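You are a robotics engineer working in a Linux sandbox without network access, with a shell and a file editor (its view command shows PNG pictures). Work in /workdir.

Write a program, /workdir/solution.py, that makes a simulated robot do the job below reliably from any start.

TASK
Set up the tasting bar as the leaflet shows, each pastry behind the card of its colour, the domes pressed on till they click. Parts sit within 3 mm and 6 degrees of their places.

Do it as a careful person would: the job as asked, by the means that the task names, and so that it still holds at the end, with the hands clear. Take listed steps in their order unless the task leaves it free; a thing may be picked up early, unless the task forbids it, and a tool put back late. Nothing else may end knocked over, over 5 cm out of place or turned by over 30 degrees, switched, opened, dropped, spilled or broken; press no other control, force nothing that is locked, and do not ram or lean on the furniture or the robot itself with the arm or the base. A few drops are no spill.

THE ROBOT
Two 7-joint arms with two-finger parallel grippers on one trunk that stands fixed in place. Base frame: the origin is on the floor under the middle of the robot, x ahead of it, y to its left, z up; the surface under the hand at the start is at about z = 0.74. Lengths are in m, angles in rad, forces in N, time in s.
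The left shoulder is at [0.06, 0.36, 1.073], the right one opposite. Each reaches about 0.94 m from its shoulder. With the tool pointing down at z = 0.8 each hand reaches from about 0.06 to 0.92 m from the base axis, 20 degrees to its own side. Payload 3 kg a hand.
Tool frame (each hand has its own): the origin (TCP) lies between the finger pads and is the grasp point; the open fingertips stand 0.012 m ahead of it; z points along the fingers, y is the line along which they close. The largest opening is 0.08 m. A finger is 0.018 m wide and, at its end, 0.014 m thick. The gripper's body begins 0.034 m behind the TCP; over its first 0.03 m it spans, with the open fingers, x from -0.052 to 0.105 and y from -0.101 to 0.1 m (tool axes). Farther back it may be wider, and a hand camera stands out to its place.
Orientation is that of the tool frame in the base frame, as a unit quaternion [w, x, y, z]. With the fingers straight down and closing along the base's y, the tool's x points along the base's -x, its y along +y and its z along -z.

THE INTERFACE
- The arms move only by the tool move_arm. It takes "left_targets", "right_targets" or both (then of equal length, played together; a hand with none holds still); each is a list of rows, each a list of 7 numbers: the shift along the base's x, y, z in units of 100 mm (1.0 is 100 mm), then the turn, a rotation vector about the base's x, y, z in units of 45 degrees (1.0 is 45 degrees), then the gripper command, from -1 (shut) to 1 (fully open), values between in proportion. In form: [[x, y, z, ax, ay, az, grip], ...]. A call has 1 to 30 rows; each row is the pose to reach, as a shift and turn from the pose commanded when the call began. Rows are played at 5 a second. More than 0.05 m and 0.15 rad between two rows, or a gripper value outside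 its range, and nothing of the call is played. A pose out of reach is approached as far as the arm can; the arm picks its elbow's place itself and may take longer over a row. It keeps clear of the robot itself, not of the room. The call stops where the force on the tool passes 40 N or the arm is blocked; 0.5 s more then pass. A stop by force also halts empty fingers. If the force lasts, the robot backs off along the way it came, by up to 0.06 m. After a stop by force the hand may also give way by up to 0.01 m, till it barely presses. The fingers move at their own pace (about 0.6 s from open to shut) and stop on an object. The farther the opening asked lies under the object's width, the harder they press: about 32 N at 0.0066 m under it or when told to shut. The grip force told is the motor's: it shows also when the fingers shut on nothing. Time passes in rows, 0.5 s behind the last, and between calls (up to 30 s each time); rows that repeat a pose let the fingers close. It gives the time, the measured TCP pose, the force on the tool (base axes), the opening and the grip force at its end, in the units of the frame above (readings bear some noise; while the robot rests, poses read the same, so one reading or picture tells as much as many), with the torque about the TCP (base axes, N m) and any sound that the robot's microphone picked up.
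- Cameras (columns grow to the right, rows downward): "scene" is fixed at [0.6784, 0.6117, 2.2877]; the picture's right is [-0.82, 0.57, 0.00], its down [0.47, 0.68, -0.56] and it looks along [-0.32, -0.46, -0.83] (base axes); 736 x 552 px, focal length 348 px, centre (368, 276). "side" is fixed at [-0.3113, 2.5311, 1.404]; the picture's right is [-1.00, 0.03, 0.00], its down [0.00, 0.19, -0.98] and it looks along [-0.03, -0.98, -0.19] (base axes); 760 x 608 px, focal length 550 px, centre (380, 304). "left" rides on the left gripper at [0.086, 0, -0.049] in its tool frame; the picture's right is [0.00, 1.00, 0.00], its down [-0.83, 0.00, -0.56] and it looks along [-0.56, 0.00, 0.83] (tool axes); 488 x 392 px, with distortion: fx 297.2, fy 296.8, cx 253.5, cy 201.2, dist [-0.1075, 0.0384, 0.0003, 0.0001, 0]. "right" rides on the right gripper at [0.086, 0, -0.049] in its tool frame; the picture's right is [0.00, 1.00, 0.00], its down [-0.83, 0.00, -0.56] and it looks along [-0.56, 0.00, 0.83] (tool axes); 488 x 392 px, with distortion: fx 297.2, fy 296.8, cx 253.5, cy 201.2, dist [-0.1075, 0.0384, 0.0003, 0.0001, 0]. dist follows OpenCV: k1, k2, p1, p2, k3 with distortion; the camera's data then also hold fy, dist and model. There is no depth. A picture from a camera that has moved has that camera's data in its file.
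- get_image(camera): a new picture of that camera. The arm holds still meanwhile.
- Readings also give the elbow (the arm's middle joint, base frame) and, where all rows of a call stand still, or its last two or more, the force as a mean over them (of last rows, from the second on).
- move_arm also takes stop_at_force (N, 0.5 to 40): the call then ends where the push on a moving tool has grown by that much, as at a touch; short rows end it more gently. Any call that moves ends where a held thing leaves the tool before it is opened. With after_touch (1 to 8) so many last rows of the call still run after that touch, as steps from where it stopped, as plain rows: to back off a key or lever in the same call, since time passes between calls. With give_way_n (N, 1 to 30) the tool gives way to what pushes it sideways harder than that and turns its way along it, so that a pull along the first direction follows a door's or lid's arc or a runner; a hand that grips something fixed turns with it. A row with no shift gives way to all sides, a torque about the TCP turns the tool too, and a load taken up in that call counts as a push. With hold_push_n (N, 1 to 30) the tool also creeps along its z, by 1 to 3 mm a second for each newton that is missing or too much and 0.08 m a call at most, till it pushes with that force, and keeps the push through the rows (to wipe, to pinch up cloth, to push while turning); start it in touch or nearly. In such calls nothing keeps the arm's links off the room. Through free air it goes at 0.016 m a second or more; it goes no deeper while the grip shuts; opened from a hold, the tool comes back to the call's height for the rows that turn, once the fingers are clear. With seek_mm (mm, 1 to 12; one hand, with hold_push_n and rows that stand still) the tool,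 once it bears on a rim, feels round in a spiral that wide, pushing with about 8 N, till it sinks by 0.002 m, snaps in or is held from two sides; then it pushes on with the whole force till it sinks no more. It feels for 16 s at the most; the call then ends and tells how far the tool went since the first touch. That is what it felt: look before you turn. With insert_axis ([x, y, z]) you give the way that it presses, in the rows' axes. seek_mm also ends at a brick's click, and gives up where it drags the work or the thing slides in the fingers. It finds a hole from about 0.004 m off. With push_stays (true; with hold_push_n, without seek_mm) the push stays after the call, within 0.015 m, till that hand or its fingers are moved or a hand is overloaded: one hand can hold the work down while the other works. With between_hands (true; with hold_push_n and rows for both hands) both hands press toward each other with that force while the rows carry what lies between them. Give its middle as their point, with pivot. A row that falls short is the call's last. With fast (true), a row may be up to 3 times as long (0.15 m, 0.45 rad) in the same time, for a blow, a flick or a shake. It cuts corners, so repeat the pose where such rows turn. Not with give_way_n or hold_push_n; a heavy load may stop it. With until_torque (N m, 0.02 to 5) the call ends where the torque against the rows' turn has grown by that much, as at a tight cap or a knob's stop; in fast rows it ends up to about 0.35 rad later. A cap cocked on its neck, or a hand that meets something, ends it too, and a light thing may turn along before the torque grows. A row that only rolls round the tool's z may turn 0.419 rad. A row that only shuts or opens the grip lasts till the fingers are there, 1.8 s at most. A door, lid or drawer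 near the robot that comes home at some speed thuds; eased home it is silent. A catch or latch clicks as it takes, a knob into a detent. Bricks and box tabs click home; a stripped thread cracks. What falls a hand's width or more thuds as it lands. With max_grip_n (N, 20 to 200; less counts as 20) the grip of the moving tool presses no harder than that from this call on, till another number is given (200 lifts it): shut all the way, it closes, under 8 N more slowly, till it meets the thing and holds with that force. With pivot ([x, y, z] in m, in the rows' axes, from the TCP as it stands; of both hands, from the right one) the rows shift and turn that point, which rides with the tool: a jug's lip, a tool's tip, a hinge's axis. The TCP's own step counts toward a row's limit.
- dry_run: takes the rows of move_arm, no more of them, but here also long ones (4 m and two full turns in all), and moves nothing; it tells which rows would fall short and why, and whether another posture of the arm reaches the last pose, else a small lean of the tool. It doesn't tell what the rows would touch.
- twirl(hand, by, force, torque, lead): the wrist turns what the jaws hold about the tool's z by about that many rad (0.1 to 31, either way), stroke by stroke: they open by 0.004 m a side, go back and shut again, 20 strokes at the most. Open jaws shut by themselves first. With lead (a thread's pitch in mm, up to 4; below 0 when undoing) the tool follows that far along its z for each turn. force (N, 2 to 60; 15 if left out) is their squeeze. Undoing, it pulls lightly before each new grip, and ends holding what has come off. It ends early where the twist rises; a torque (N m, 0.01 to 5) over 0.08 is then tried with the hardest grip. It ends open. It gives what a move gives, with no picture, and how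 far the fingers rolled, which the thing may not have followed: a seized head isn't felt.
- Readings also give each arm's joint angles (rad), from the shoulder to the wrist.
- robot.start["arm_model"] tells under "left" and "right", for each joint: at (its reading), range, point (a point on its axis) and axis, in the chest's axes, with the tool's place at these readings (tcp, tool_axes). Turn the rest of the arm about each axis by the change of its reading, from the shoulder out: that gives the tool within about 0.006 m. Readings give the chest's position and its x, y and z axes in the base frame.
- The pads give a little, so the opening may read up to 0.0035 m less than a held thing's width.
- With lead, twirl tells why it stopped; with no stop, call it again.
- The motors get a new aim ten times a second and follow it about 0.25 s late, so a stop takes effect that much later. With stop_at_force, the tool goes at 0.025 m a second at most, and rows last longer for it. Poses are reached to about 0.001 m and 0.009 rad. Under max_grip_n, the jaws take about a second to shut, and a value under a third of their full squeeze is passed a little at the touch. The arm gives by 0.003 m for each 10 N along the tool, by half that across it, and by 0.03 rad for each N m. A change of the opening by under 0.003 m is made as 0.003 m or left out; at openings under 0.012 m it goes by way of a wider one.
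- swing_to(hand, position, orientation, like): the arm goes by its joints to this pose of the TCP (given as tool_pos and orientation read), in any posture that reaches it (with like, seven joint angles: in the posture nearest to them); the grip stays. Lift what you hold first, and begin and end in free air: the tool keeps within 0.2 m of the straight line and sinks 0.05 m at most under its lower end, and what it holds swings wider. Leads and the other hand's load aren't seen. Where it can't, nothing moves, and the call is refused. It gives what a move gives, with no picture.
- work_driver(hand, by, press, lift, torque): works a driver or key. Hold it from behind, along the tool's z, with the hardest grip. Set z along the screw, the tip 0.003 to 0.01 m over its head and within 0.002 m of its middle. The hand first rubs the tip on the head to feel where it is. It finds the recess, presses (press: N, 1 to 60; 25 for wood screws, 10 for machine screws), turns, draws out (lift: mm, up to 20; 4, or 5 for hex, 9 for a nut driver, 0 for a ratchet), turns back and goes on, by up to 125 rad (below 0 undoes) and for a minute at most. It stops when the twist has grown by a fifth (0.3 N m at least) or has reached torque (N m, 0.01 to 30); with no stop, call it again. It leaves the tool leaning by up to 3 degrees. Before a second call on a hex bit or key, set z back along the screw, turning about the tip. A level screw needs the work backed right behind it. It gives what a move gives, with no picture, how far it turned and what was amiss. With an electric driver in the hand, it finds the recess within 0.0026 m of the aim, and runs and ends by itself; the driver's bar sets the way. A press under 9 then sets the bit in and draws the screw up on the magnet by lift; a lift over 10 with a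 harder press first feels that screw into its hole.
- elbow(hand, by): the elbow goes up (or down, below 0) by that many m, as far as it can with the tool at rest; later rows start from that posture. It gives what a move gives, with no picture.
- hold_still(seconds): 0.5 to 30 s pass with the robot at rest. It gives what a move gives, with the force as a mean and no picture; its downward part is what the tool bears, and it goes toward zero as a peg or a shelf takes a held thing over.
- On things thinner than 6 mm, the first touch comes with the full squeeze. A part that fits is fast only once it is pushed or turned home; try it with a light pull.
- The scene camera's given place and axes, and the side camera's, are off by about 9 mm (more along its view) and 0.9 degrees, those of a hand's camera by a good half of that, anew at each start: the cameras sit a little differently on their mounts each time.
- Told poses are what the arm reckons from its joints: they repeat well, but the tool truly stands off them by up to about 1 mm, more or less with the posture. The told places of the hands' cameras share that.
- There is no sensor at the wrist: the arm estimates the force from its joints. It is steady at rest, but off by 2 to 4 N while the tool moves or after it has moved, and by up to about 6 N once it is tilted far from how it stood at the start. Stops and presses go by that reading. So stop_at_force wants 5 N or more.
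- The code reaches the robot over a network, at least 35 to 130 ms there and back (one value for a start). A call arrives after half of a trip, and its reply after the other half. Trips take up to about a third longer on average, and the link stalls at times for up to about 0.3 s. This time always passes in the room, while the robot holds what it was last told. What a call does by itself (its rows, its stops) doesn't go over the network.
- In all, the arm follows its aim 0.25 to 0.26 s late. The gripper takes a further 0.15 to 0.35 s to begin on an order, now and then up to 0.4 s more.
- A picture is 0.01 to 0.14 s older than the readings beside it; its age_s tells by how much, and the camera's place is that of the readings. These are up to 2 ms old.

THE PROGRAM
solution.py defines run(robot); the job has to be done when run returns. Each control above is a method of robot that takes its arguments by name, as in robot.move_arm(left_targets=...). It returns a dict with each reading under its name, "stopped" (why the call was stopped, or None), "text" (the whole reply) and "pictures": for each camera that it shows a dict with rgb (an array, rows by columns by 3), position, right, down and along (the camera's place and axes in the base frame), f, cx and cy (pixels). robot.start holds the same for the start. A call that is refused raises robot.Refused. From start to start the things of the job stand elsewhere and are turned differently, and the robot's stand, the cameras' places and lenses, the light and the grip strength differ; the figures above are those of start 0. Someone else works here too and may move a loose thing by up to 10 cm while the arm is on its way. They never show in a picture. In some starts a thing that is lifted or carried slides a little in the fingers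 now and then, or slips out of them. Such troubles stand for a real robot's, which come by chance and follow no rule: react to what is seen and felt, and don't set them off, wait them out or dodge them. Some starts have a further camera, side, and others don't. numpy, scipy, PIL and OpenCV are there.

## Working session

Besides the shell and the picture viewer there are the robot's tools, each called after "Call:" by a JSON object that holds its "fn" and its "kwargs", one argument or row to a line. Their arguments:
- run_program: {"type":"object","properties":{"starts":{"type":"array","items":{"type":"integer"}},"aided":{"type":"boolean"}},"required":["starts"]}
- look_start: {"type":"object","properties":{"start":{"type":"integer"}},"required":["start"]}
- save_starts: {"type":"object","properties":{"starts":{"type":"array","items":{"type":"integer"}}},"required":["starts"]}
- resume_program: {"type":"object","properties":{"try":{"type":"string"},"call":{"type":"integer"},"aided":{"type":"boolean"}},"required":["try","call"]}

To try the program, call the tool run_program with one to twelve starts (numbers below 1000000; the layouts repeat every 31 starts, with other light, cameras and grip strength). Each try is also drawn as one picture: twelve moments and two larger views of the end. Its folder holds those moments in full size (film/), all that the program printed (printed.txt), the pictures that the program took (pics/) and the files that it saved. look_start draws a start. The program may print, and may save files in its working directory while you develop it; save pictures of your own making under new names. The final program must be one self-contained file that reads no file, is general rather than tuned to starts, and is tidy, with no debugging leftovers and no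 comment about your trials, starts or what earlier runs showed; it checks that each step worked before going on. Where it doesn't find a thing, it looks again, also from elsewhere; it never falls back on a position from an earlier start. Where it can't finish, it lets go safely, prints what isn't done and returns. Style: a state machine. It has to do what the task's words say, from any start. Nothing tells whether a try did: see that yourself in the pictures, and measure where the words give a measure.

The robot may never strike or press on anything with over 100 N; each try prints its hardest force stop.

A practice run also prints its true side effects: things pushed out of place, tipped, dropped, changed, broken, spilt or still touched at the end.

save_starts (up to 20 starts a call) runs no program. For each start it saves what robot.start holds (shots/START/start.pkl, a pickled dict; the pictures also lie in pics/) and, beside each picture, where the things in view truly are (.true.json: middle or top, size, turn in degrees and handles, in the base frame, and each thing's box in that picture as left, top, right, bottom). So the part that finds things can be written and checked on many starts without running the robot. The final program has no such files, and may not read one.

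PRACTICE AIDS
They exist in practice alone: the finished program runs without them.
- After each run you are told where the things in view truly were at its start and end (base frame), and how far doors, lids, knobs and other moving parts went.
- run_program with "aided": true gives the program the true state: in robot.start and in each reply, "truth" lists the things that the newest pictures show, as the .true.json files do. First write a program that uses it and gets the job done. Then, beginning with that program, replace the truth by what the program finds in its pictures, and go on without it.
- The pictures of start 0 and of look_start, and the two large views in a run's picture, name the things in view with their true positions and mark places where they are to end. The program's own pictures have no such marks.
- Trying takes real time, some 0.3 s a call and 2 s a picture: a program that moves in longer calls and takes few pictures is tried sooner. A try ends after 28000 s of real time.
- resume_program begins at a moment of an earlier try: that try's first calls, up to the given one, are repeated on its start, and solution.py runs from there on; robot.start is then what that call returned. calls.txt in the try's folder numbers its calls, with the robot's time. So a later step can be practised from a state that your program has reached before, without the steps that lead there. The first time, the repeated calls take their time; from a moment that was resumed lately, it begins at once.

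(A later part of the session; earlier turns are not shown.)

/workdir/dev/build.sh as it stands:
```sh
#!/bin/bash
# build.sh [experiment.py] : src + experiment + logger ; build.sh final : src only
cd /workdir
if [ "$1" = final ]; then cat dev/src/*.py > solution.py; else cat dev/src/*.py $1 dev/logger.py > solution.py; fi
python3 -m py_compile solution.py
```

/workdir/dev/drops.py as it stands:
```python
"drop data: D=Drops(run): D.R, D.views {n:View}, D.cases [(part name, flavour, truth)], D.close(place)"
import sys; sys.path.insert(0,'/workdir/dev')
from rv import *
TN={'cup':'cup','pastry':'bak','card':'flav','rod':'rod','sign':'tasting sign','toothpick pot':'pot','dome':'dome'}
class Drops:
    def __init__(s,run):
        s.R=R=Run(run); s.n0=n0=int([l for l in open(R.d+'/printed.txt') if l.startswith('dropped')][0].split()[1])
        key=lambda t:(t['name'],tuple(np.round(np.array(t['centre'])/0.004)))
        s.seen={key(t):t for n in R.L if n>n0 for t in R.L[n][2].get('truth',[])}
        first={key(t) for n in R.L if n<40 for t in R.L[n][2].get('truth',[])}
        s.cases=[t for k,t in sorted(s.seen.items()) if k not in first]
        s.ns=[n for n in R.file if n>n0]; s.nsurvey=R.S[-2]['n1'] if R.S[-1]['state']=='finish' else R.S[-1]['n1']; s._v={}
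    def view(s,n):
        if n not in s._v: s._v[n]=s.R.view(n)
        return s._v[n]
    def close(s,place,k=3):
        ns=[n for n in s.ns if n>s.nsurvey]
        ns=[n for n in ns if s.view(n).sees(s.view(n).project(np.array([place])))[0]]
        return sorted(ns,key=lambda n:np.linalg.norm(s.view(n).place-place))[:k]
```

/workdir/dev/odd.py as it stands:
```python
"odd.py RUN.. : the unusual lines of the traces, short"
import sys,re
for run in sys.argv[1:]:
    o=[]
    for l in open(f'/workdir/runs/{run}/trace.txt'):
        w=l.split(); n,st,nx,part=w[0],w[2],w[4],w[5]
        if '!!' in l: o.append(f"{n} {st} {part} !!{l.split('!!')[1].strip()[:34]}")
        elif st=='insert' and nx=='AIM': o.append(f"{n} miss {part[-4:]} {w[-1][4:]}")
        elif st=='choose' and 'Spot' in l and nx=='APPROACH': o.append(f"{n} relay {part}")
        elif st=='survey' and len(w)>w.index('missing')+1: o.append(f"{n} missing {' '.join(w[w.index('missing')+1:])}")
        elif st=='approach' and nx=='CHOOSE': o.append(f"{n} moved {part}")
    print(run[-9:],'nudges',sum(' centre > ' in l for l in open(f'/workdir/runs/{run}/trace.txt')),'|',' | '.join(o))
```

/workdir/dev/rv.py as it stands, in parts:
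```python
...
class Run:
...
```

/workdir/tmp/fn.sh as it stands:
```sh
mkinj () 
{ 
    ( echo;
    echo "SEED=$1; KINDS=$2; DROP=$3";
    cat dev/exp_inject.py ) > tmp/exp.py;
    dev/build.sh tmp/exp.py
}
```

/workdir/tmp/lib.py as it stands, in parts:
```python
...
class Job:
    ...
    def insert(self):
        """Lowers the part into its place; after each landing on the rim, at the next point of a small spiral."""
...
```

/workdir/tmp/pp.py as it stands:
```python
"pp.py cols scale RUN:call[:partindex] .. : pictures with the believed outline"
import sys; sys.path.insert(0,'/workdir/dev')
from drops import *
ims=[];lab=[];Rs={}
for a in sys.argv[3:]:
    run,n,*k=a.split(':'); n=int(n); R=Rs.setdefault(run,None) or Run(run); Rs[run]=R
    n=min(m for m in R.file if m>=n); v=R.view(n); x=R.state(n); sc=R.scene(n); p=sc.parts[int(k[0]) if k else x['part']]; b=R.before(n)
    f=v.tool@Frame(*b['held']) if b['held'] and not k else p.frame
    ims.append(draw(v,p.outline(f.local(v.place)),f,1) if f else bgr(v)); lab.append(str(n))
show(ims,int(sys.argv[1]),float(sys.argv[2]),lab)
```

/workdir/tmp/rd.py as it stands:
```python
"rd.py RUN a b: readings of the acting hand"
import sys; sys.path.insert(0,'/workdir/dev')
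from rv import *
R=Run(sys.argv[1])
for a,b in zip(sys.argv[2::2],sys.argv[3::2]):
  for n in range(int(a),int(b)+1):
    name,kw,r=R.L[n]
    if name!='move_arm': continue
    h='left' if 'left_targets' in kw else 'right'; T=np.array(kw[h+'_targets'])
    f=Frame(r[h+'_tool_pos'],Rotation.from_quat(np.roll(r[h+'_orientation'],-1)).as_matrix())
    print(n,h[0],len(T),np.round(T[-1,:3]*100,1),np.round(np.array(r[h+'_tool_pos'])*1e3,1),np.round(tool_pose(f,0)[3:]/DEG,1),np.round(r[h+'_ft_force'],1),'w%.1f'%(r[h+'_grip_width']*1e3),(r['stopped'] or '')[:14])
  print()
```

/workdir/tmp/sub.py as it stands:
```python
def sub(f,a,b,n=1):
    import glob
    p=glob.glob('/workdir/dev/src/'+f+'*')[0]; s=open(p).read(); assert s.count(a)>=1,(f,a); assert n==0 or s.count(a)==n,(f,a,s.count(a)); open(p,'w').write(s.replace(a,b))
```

```bash
cd /workdir; sed -n '/^263/,/^416/p' runs/034_start51/trace.txt | cut -c1-200; python3 tmp/tt.py 034_start51 sign 260 420; python3 tmp/rd.py 034_start51 346 357;  python3 tmp/pp.py 4 0.75 034_start51:267 034_start51:274 034_start51:277 034_start51:340 034_start51:344 034_start51:347 034_start51:350 034_start51:354
```

```text
263 360 choose > APPROACH sign r cost 3 yaw -45>89 pitch 0 Seat
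263 394 approach > GRASP sign r M(0.3,-0.2 1.00 231)
267 404 grasp > CARRY sign r M(0.4,-0.5 0.93 123) H(-0.4,0.0 p-0.1 y-0.0 0.90 97)
274 408 carry > SURVEY sign r H(0.0,0.0 p0.0 y0.0 0.01 1) !!slipped out
278 473 survey > CHOOSE sign r Rto(0.4,0.6 0.84 129) Rro(0.1,0.1 0.95 451) Rro(-0.5,-0.1 0.94 326) missing 
333 473 choose > APPROACH sign r cost 12 yaw 152>135 pitch 11 Spot
333 515 approach > GRASP sign r M(-0.6,0.1 1.00 220) M(-0.6,0.1 1.00 220)
340 524 grasp > CARRY sign r M(-0.3,0.5 0.82 108) M(-0.4,0.2 1.00 132) H(0.2,-0.1 p0.1 y0.0 1.00 109)
347 526 carry > AIM sign r
349 534 aim > SURVEY sign r H(0.0,0.0 p0.0 y0.0 0.94 102) left8.3 H(0.0,0.0 p0.0 y0.0 0.24 27) !!slipped out
356 600 survey > CHOOSE sign r Rto(0.2,0.7 0.80 150) Rro(-0.0,0.1 0.94 449) Rro(-0.5,-0.2 0.92 441) missing 
412 600 choose > APPROACH sign r cost 3 yaw 135>89 pitch -10 Seat
412 634 approach > GRASP sign r M(-0.5,0.0 0.98 230)
416 644 grasp > CARRY sign r M(-0.5,0.2 0.91 154) H(0.0,0.1 p-0.1 y-0.0 0.93 137)
263 survey ([0.462, 0.052, 0.762], -46.0, 0) err [1, 0, 0] tilt 0 w79.9
267 approach ([0.462, 0.052, 0.762], -46.0, 0) err [1, -1, 0] tilt 0 w39.7
270 grasp ([0.462, 0.052, 0.762], -46.0, 0) None w39.7
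274 grasp ([0.462, 0.051, 0.792], -46.0, 0) err [1, 0, 1] tilt 0 w18.1
277 carry ([0.52, 0.049, 0.786], -27.0, 12) None w0.0
333 survey ([0.52, 0.049, 0.785], -27.0, 12) err [0, 1, 0] tilt 12 w79.9
340 approach ([0.52, 0.049, 0.785], -27.0, 12) err [0, 1, 1] tilt 12 w40.0
343 grasp ([0.52, 0.049, 0.785], -27.0, 12) None w40.0
347 grasp ([0.519, 0.049, 0.815], -27.0, 12) err [0, 1, -1] tilt 13 w18.1
350 aim ([0.401, -0.001, 0.824], -45.0, 0) None w18.1
355 aim ([0.397, -0.001, 0.762], -45.0, 0) None w0.0
412 survey ([0.397, -0.001, 0.762], -45.0, 0) err [1, 0, 0] tilt 0 w79.7
416 approach ([0.397, -0.001, 0.762], -45.0, 0) err [0, 0, 0] tilt 0 w39.7
419 grasp ([0.397, -0.001, 0.762], -45.0, 0) None w39.7
346 r 6 [ 0.  0. 30.] [556.   28.7 837.5] [152.6  11.2  -5.8] [ 1.8 -0.6 -1.8] w18.1 
349 r 7 [-123.2  -61.4   -0.3] [433.5 -33.1 837.7] [1.353e+02 1.000e-01 2.000e-01] [ 2.1  0.8 -1.3] w18.1 
351 r 2 [-0.7  0.4 -3. ] [431.6 -32.4 834.7] [ 1.348e+02 -3.000e-01 -1.000e-01] [1.8 0.8 0. ] w18.1 
352 r 12 [  1.2  -0.3 -45.5] [433.4 -32.8 813.8] [1.348e+02 1.000e-01 2.000e-01] [1.4 1.1 0.3] w0.0 stopped in row
353 r 7 [  0.    0.  -24.6] [433.9 -32.6 797.6] [1.348e+02 1.000e-01 2.000e-01] [ 0.3  0.4 -0.2] w0.0 stopped in row
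354 r 3 [ 0.   0.  -8.4] [433.5 -32.7 797.5] [1.348e+02 1.000e-01 2.000e-01] [0.4 0.4 0.7] w0.0 stopped in row
356 r 7 [ 0.   0.  87.5] [433.1 -32.7 885. ] [1.348e+02 1.000e-01 2.000e-01] [1.4 0.5 0.2] w0.0 
```

View /workdir/tmp/a.png

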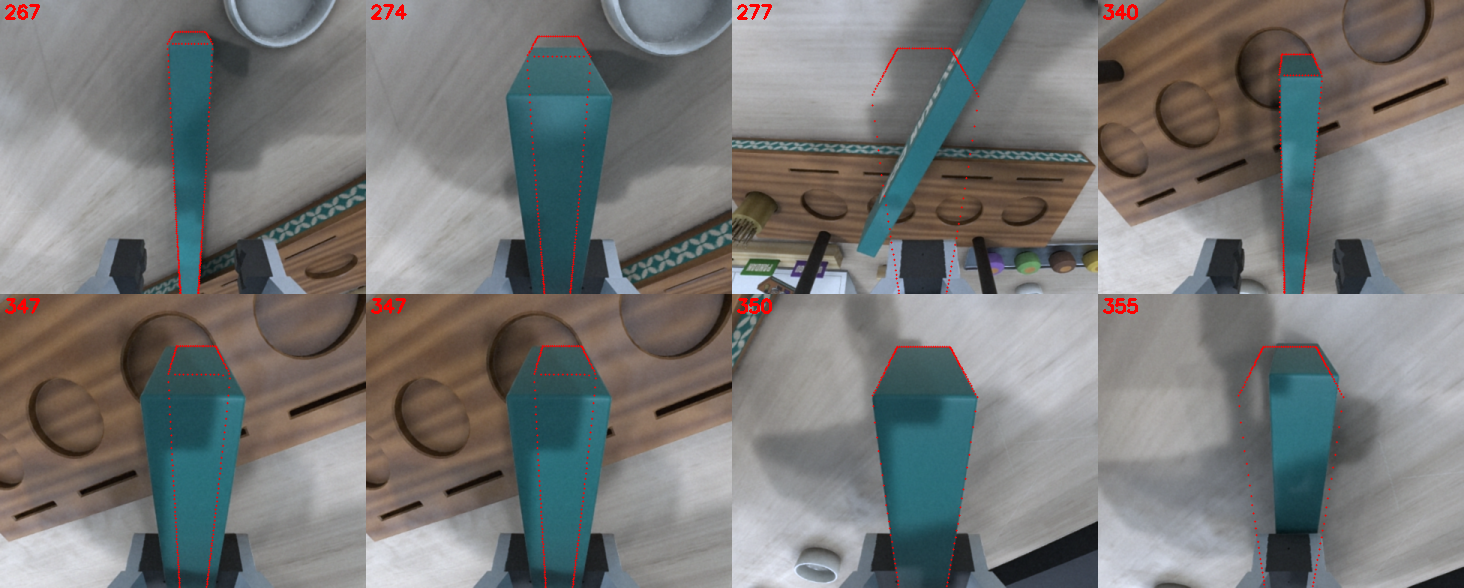

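```bash
cd /workdir; cat > tmp/e.py <<'E'
from sub import sub
sub('05',"if arrived or height < 0.0012 or height > last_stop - 0.001:","if arrived or height < 0.0012 or height > last_stop - 0.001 or self.is_shut:")
sub('05',"""    @property
    def push(self):""","""    @property
    def is_shut(self):
        return self.opening < 0.0015

    @property
    def push(self):""")
sub('50',"return self.arm.opening > 0.0015 and self.arm.squeeze > 0.8","return not self.arm.is_shut and self.arm.squeeze > 0.8")
E
(cd tmp; python3 e.py); dev/build.sh dev/none.py; python3 dev/smoke.py 033_start48 200 | tail -3; . tmp/fn.sh; mkinj 3 "('cup','pastry','dome')" "{'pastry':.75,'dome':.75,'cup':.3}"
```

```text
purple pastry: not where it was
call 173: dry_run instead of move_arm 173
aim approach carry check choose grasp insert release survey
```

Call:
{"fn": "run_program", "kwargs": {
  "starts": [2,7,10,46],
  "aided": true
}}

```text
start 2: the program ran to its end; ended at 1411 s after 956 calls; force stops 0; side effects: none; picture: runs/035_start2/film.png
truly, at the start (base frame, m): tasting board middle [0.621, -0.016, 0.755], turned -90.0 degrees; sample cup middle [0.466, 0.227, 0.75], turned 11.0 degrees; green bakpia pastry middle [0.823, 0.225, 0.756], turned 91.0 degrees; green flavour card middle [0.788, -0.225, 0.768], turned -89.0 degrees; sample cup middle [0.632, 0.279, 0.75], turned -129.0 degrees; yellow bakpia pastry middle [0.822, 0.345, 0.756], turned 91.0 degrees; yellow flavour card middle [0.79, -0.385, 0.768], turned -89.0 degrees; sample cup middle [0.617, 0.451, 0.75], turned 38.0 degrees; purple bakpia pastry middle [0.824, 0.165, 0.756], turned 91.0 degrees; purple flavour card middle [0.786, -0.145, 0.768], turned -89.0 degrees; sample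 cup middle [0.425, 0.348, 0.75], turned -85.0 degrees; brown bakpia pastry middle [0.822, 0.285, 0.756], turned 91.0 degrees; brown flavour card middle [0.789, -0.305, 0.768], turned -89.0 degrees; sign rod middle [0.78, 0.048, 0.813], turned 84.0 degrees; sign rod middle [0.772, -0.021, 0.813], turned 84.0 degrees; tasting sign middle [0.508, 0.05, 0.762], turned -96.0 degrees
truly, at the end (base frame, m): tasting board middle [0.622, -0.016, 0.755], turned -90.0 degrees; sample cup middle [0.621, 0.129, 0.772], turned 14.0 degrees; green bakpia pastry middle [0.621, 0.128, 0.779], turned 87.0 degrees; sample cup middle [0.622, 0.051, 0.772], turned -128.0 degrees; yellow bakpia pastry middle [0.622, 0.051, 0.779], turned 93.0 degrees; yellow flavour card middle [0.79, -0.385, 0.768], turned -89.0 degrees; sample cup middle [0.622, -0.027, 0.772], turned 37.0 degrees; purple bakpia pastry middle [0.622, -0.027, 0.779], turned 93.0 degrees; purple flavour card middle [0.786, -0.145, 0.768], turned -89.0 degrees; sample cup middle [0.622, -0.105, 0.772], turned -85.0 degrees; brown bakpia pastry middle [0.623, -0.105, 0.779], turned 91.0 degrees; brown flavour card middle [0.789, -0.305, 0.768], turned -89.0 degrees; sign rod middle [0.78, 0.048, 0.813], turned 84.0 degrees; sign rod middle [0.772, -0.021, 0.813], turned 84.0 degrees; tasting sign middle [0.508, 0.05, 0.762], turned -96.0 degrees; toothpick pot middle [0.495, -0.115, 0.772], turned 43.0 degrees
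cup: TEST DROP
cup: TEST DROP
purple pastry: TEST DROP
brown pastry: TEST DROP
dome: TEST DROP
dome: TEST DROP
Not done: green card
Not done: yellow card
Not done: purple card
Not done: brown card
Not done: toothpick pot
Not done: rod
Not done: rod
Not done: sign

start 7: the program ran to its end; ended at 1612 s after 1104 calls; force stops 0; side effects: taste bakpia3 broken; picture: runs/035_start7/film.png
truly, at the start (base frame, m): tasting board middle [0.633, 0.052, 0.755], turned -89.0 degrees; sample cup middle [0.357, 0.306, 0.75], turned 157.0 degrees; green bakpia pastry middle [0.836, 0.26, 0.756], turned 63.0 degrees; green flavour card middle [0.771, -0.127, 0.768], turned -87.0 degrees; sample cup middle [0.584, 0.373, 0.75], turned 119.0 degrees; yellow bakpia pastry middle [0.891, 0.367, 0.756], turned 63.0 degrees; yellow flavour card middle [0.779, -0.287, 0.768], turned -87.0 degrees; sample cup middle [0.45, 0.043, 0.75], turned 164.0 degrees; purple bakpia pastry middle [0.809, 0.207, 0.756], turned 63.0 degrees; purple flavour card middle [0.767, -0.047, 0.768], turned -87.0 degrees; sample cup middle [0.404, 0.216, 0.75], turned 26.0 degrees; brown bakpia pastry middle [0.863, 0.314, 0.756], turned 63.0 degrees; brown flavour card middle [0.775, -0.207, 0.768], turned -87.0 degrees; sign rod middle [0.748, 0.11, 0.813], turned 95.0 degrees; sign rod middle [0.754, 0.04, 0.813], turned 95.0 degrees; tasting sign middle [0.515, 0.016, 0.762], turned -91.0 degrees
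truly, at the end (base frame, m): tasting board middle [0.633, 0.052, 0.755], turned -89.0 degrees; sample cup middle [0.632, 0.119, 0.772], turned 158.0 degrees; green bakpia pastry middle [0.631, 0.198, 0.779], turned 56.0 degrees; green flavour card middle [0.771, -0.127, 0.768], turned -87.0 degrees; sample cup middle [0.63, 0.197, 0.772], turned 120.0 degrees; yellow bakpia pastry middle [0.632, 0.12, 0.779], turned 66.0 degrees; yellow flavour card middle [0.779, -0.287, 0.768], turned -87.0 degrees; sample cup middle [0.633, 0.041, 0.772], turned 170.0 degrees; purple bakpia pastry middle [0.634, 0.041, 0.779], turned 66.0 degrees; purple flavour card middle [0.767, -0.047, 0.768], turned -87.0 degrees; sample cup middle [0.635, -0.037, 0.772], turned 21.0 degrees; brown bakpia pastry middle [0.635, -0.038, 0.779], turned 68.0 degrees; sign rod middle [0.748, 0.11, 0.813], turned 95.0 degrees; sign rod middle [0.754, 0.04, 0.813], turned 95.0 degrees; tasting sign middle [0.515, 0.016, 0.762], turned -91.0 degrees; toothpick pot middle [0.453, -0.1, 0.772], turned -136.0 degrees
cup: TEST DROP
cup: TEST DROP
purple pastry: TEST DROP
brown pastry: TEST DROP
yellow pastry: TEST DROP
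dome: TEST DROP
dome: TEST DROP
Not done: dome
Not done: green card
Not done: yellow card
Not done: purple card
Not done: brown card
Not done: toothpick pot
Not done: rod
Not done: rod
Not done: sign

start 10: the program ran to its end; ended at 1447 s after 973 calls; force stops 0; side effects: none; picture: runs/035_start10/film.png
truly, at the start (base frame, m): tasting board middle [0.574, -0.008, 0.755], turned -97.0 degrees; sample cup middle [0.811, 0.459, 0.75], turned 5.0 degrees; green bakpia pastry middle [0.749, 0.207, 0.756], turned 91.0 degrees; green flavour card middle [0.722, -0.158, 0.768], turned -89.0 degrees; sample cup middle [0.874, 0.236, 0.75], turned 154.0 degrees; yellow bakpia pastry middle [0.746, 0.327, 0.756], turned 91.0 degrees; yellow flavour card middle [0.723, -0.318, 0.768], turned -89.0 degrees; sample cup middle [0.482, 0.357, 0.75], turned -43.0 degrees; purple bakpia pastry middle [0.75, 0.147, 0.756], turned 91.0 degrees; purple flavour card middle [0.721, -0.078, 0.768], turned -89.0 degrees; sample cup middle [0.63, 0.419, 0.75], turned -102.0 degrees; brown bakpia pastry middle [0.747, 0.267, 0.756], turned 91.0 degrees; brown flavour card middle [0.722, -0.238, 0.768], turned -89.0 degrees; sign rod middle [0.78, 0.055, 0.813], turned 90.0 degrees; sign rod middle [0.78, -0.015, 0.813], turned 90.0 degrees; tasting sign middle [0.363, 0.01, 0.762], turned -109.0 degrees
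truly, at the end (base frame, m): tasting board middle [0.574, -0.007, 0.755], turned -97.0 degrees; sample cup middle [0.573, -0.018, 0.772], turned 7.0 degrees; green bakpia pastry middle [0.591, 0.137, 0.779], turned 102.0 degrees; green flavour card middle [0.722, -0.158, 0.768], turned -89.0 degrees; sample cup middle [0.563, -0.097, 0.772], turned 157.0 degrees; yellow bakpia pastry middle [0.583, 0.06, 0.779], turned 96.0 degrees; yellow flavour card middle [0.723, -0.318, 0.768], turned -89.0 degrees; sample cup middle [0.582, 0.06, 0.772], turned -40.0 degrees; purple bakpia pastry middle [0.573, -0.018, 0.779], turned 102.0 degrees; purple flavour card middle [0.721, -0.078, 0.768], turned -89.0 degrees; sample cup middle [0.591, 0.137, 0.772], turned -97.0 degrees; brown bakpia pastry middle [0.56, -0.102, 0.786], turned 146.0 degrees; brown flavour card middle [0.722, -0.238, 0.768], turned -89.0 degrees; sign rod middle [0.78, 0.055, 0.813], turned 90.0 degrees; sign rod middle [0.78, -0.015, 0.813], turned 90.0 degrees; tasting sign middle [0.363, 0.01, 0.762], turned -109.0 degrees
cup: TEST DROP
green pastry: TEST DROP
purple pastry: TEST DROP
yellow pastry: TEST DROP
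brown pastry: TEST DROP
dome: TEST DROP
Not done: brown pastry
Not done: dome
Not done: green card
Not done: yellow card
Not done: purple card
Not done: brown card
Not done: toothpick pot
Not done: rod
Not done: rod
Not done: sign

start 46: the program ran to its end; ended at 3374 s after 2533 calls; force stops 0; side effects: none; picture: runs/035_start46/film.png
truly, at the start (base frame, m): tasting board middle [0.643, -0.032, 0.755], turned -91.0 degrees; sample cup middle [0.515, 0.213, 0.75], turned 22.0 degrees; green bakpia pastry middle [0.812, 0.186, 0.756], turned 90.0 degrees; green flavour card middle [0.78, -0.24, 0.768], turned -90.0 degrees; sample cup middle [0.502, 0.334, 0.75], turned 58.0 degrees; yellow bakpia pastry middle [0.811, 0.306, 0.756], turned 90.0 degrees; yellow flavour card middle [0.78, -0.4, 0.768], turned -90.0 degrees; sample cup middle [0.604, 0.282, 0.75], turned 117.0 degrees; purple bakpia pastry middle [0.813, 0.126, 0.756], turned 90.0 degrees; purple flavour card middle [0.78, -0.16, 0.768], turned -90.0 degrees; sample cup middle [0.712, 0.386, 0.75], turned 27.0 degrees; brown bakpia pastry middle [0.812, 0.246, 0.756], turned 90.0 degrees; brown flavour card middle [0.78, -0.32, 0.768], turned -90.0 degrees; sign rod middle [0.791, 0.007, 0.813], turned 73.0 degrees; sign rod middle [0.77, -0.06, 0.813], turned 73.0 degrees; tasting sign middle [0.446, 0.03, 0.762], turned 38.0 degrees
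truly, at the end (base frame, m): tasting board middle [0.643, -0.032, 0.755], turned -91.0 degrees; sample cup middle [0.647, 0.114, 0.772], turned 17.0 degrees; green bakpia pastry middle [0.617, 0.353, 0.752], turned 73.0 degrees; green flavour card middle [0.78, -0.24, 0.768], turned -90.0 degrees; sample cup middle [0.643, -0.042, 0.772], turned 56.0 degrees; yellow bakpia pastry middle [0.646, 0.036, 0.779], turned 94.0 degrees; yellow flavour card middle [0.78, -0.4, 0.768], turned -90.0 degrees; sample cup middle [0.649, 0.111, 0.792], turned 110.0 degrees; purple bakpia pastry middle [0.643, -0.042, 0.779], turned 64.0 degrees; purple flavour card middle [0.78, -0.16, 0.768], turned -90.0 degrees; sample cup middle [0.645, 0.035, 0.772], turned 24.0 degrees; brown bakpia pastry middle [0.812, 0.246, 0.756], turned 91.0 degrees; brown flavour card middle [0.78, -0.32, 0.768], turned -90.0 degrees; sign rod middle [0.791, 0.007, 0.813], turned 73.0 degrees; sign rod middle [0.77, -0.06, 0.813], turned 73.0 degrees; tasting sign middle [0.446, 0.03, 0.762], turned 38.0 degrees
cup: TEST DROP
green pastry: TEST DROP
green pastry: does not go in
green pastry: does not go in
green pastry: does not go in
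green pastry: does not go in
green pastry: does not go in
green pastry: does not go in
green pastry: slipped out
yellow pastry: TEST DROP
purple pastry: TEST DROP
dome: TEST DROP
dome: TEST DROP
Not done: cup
Not done: green pastry
Not done: brown pastry
Not done: dome
Not done: dome
Not done: green card
Not done: yellow card
Not done: purple card
Not done: brown card
Not done: toothpick pot
Not done: rod
Not done: rod
Not done: sign
```

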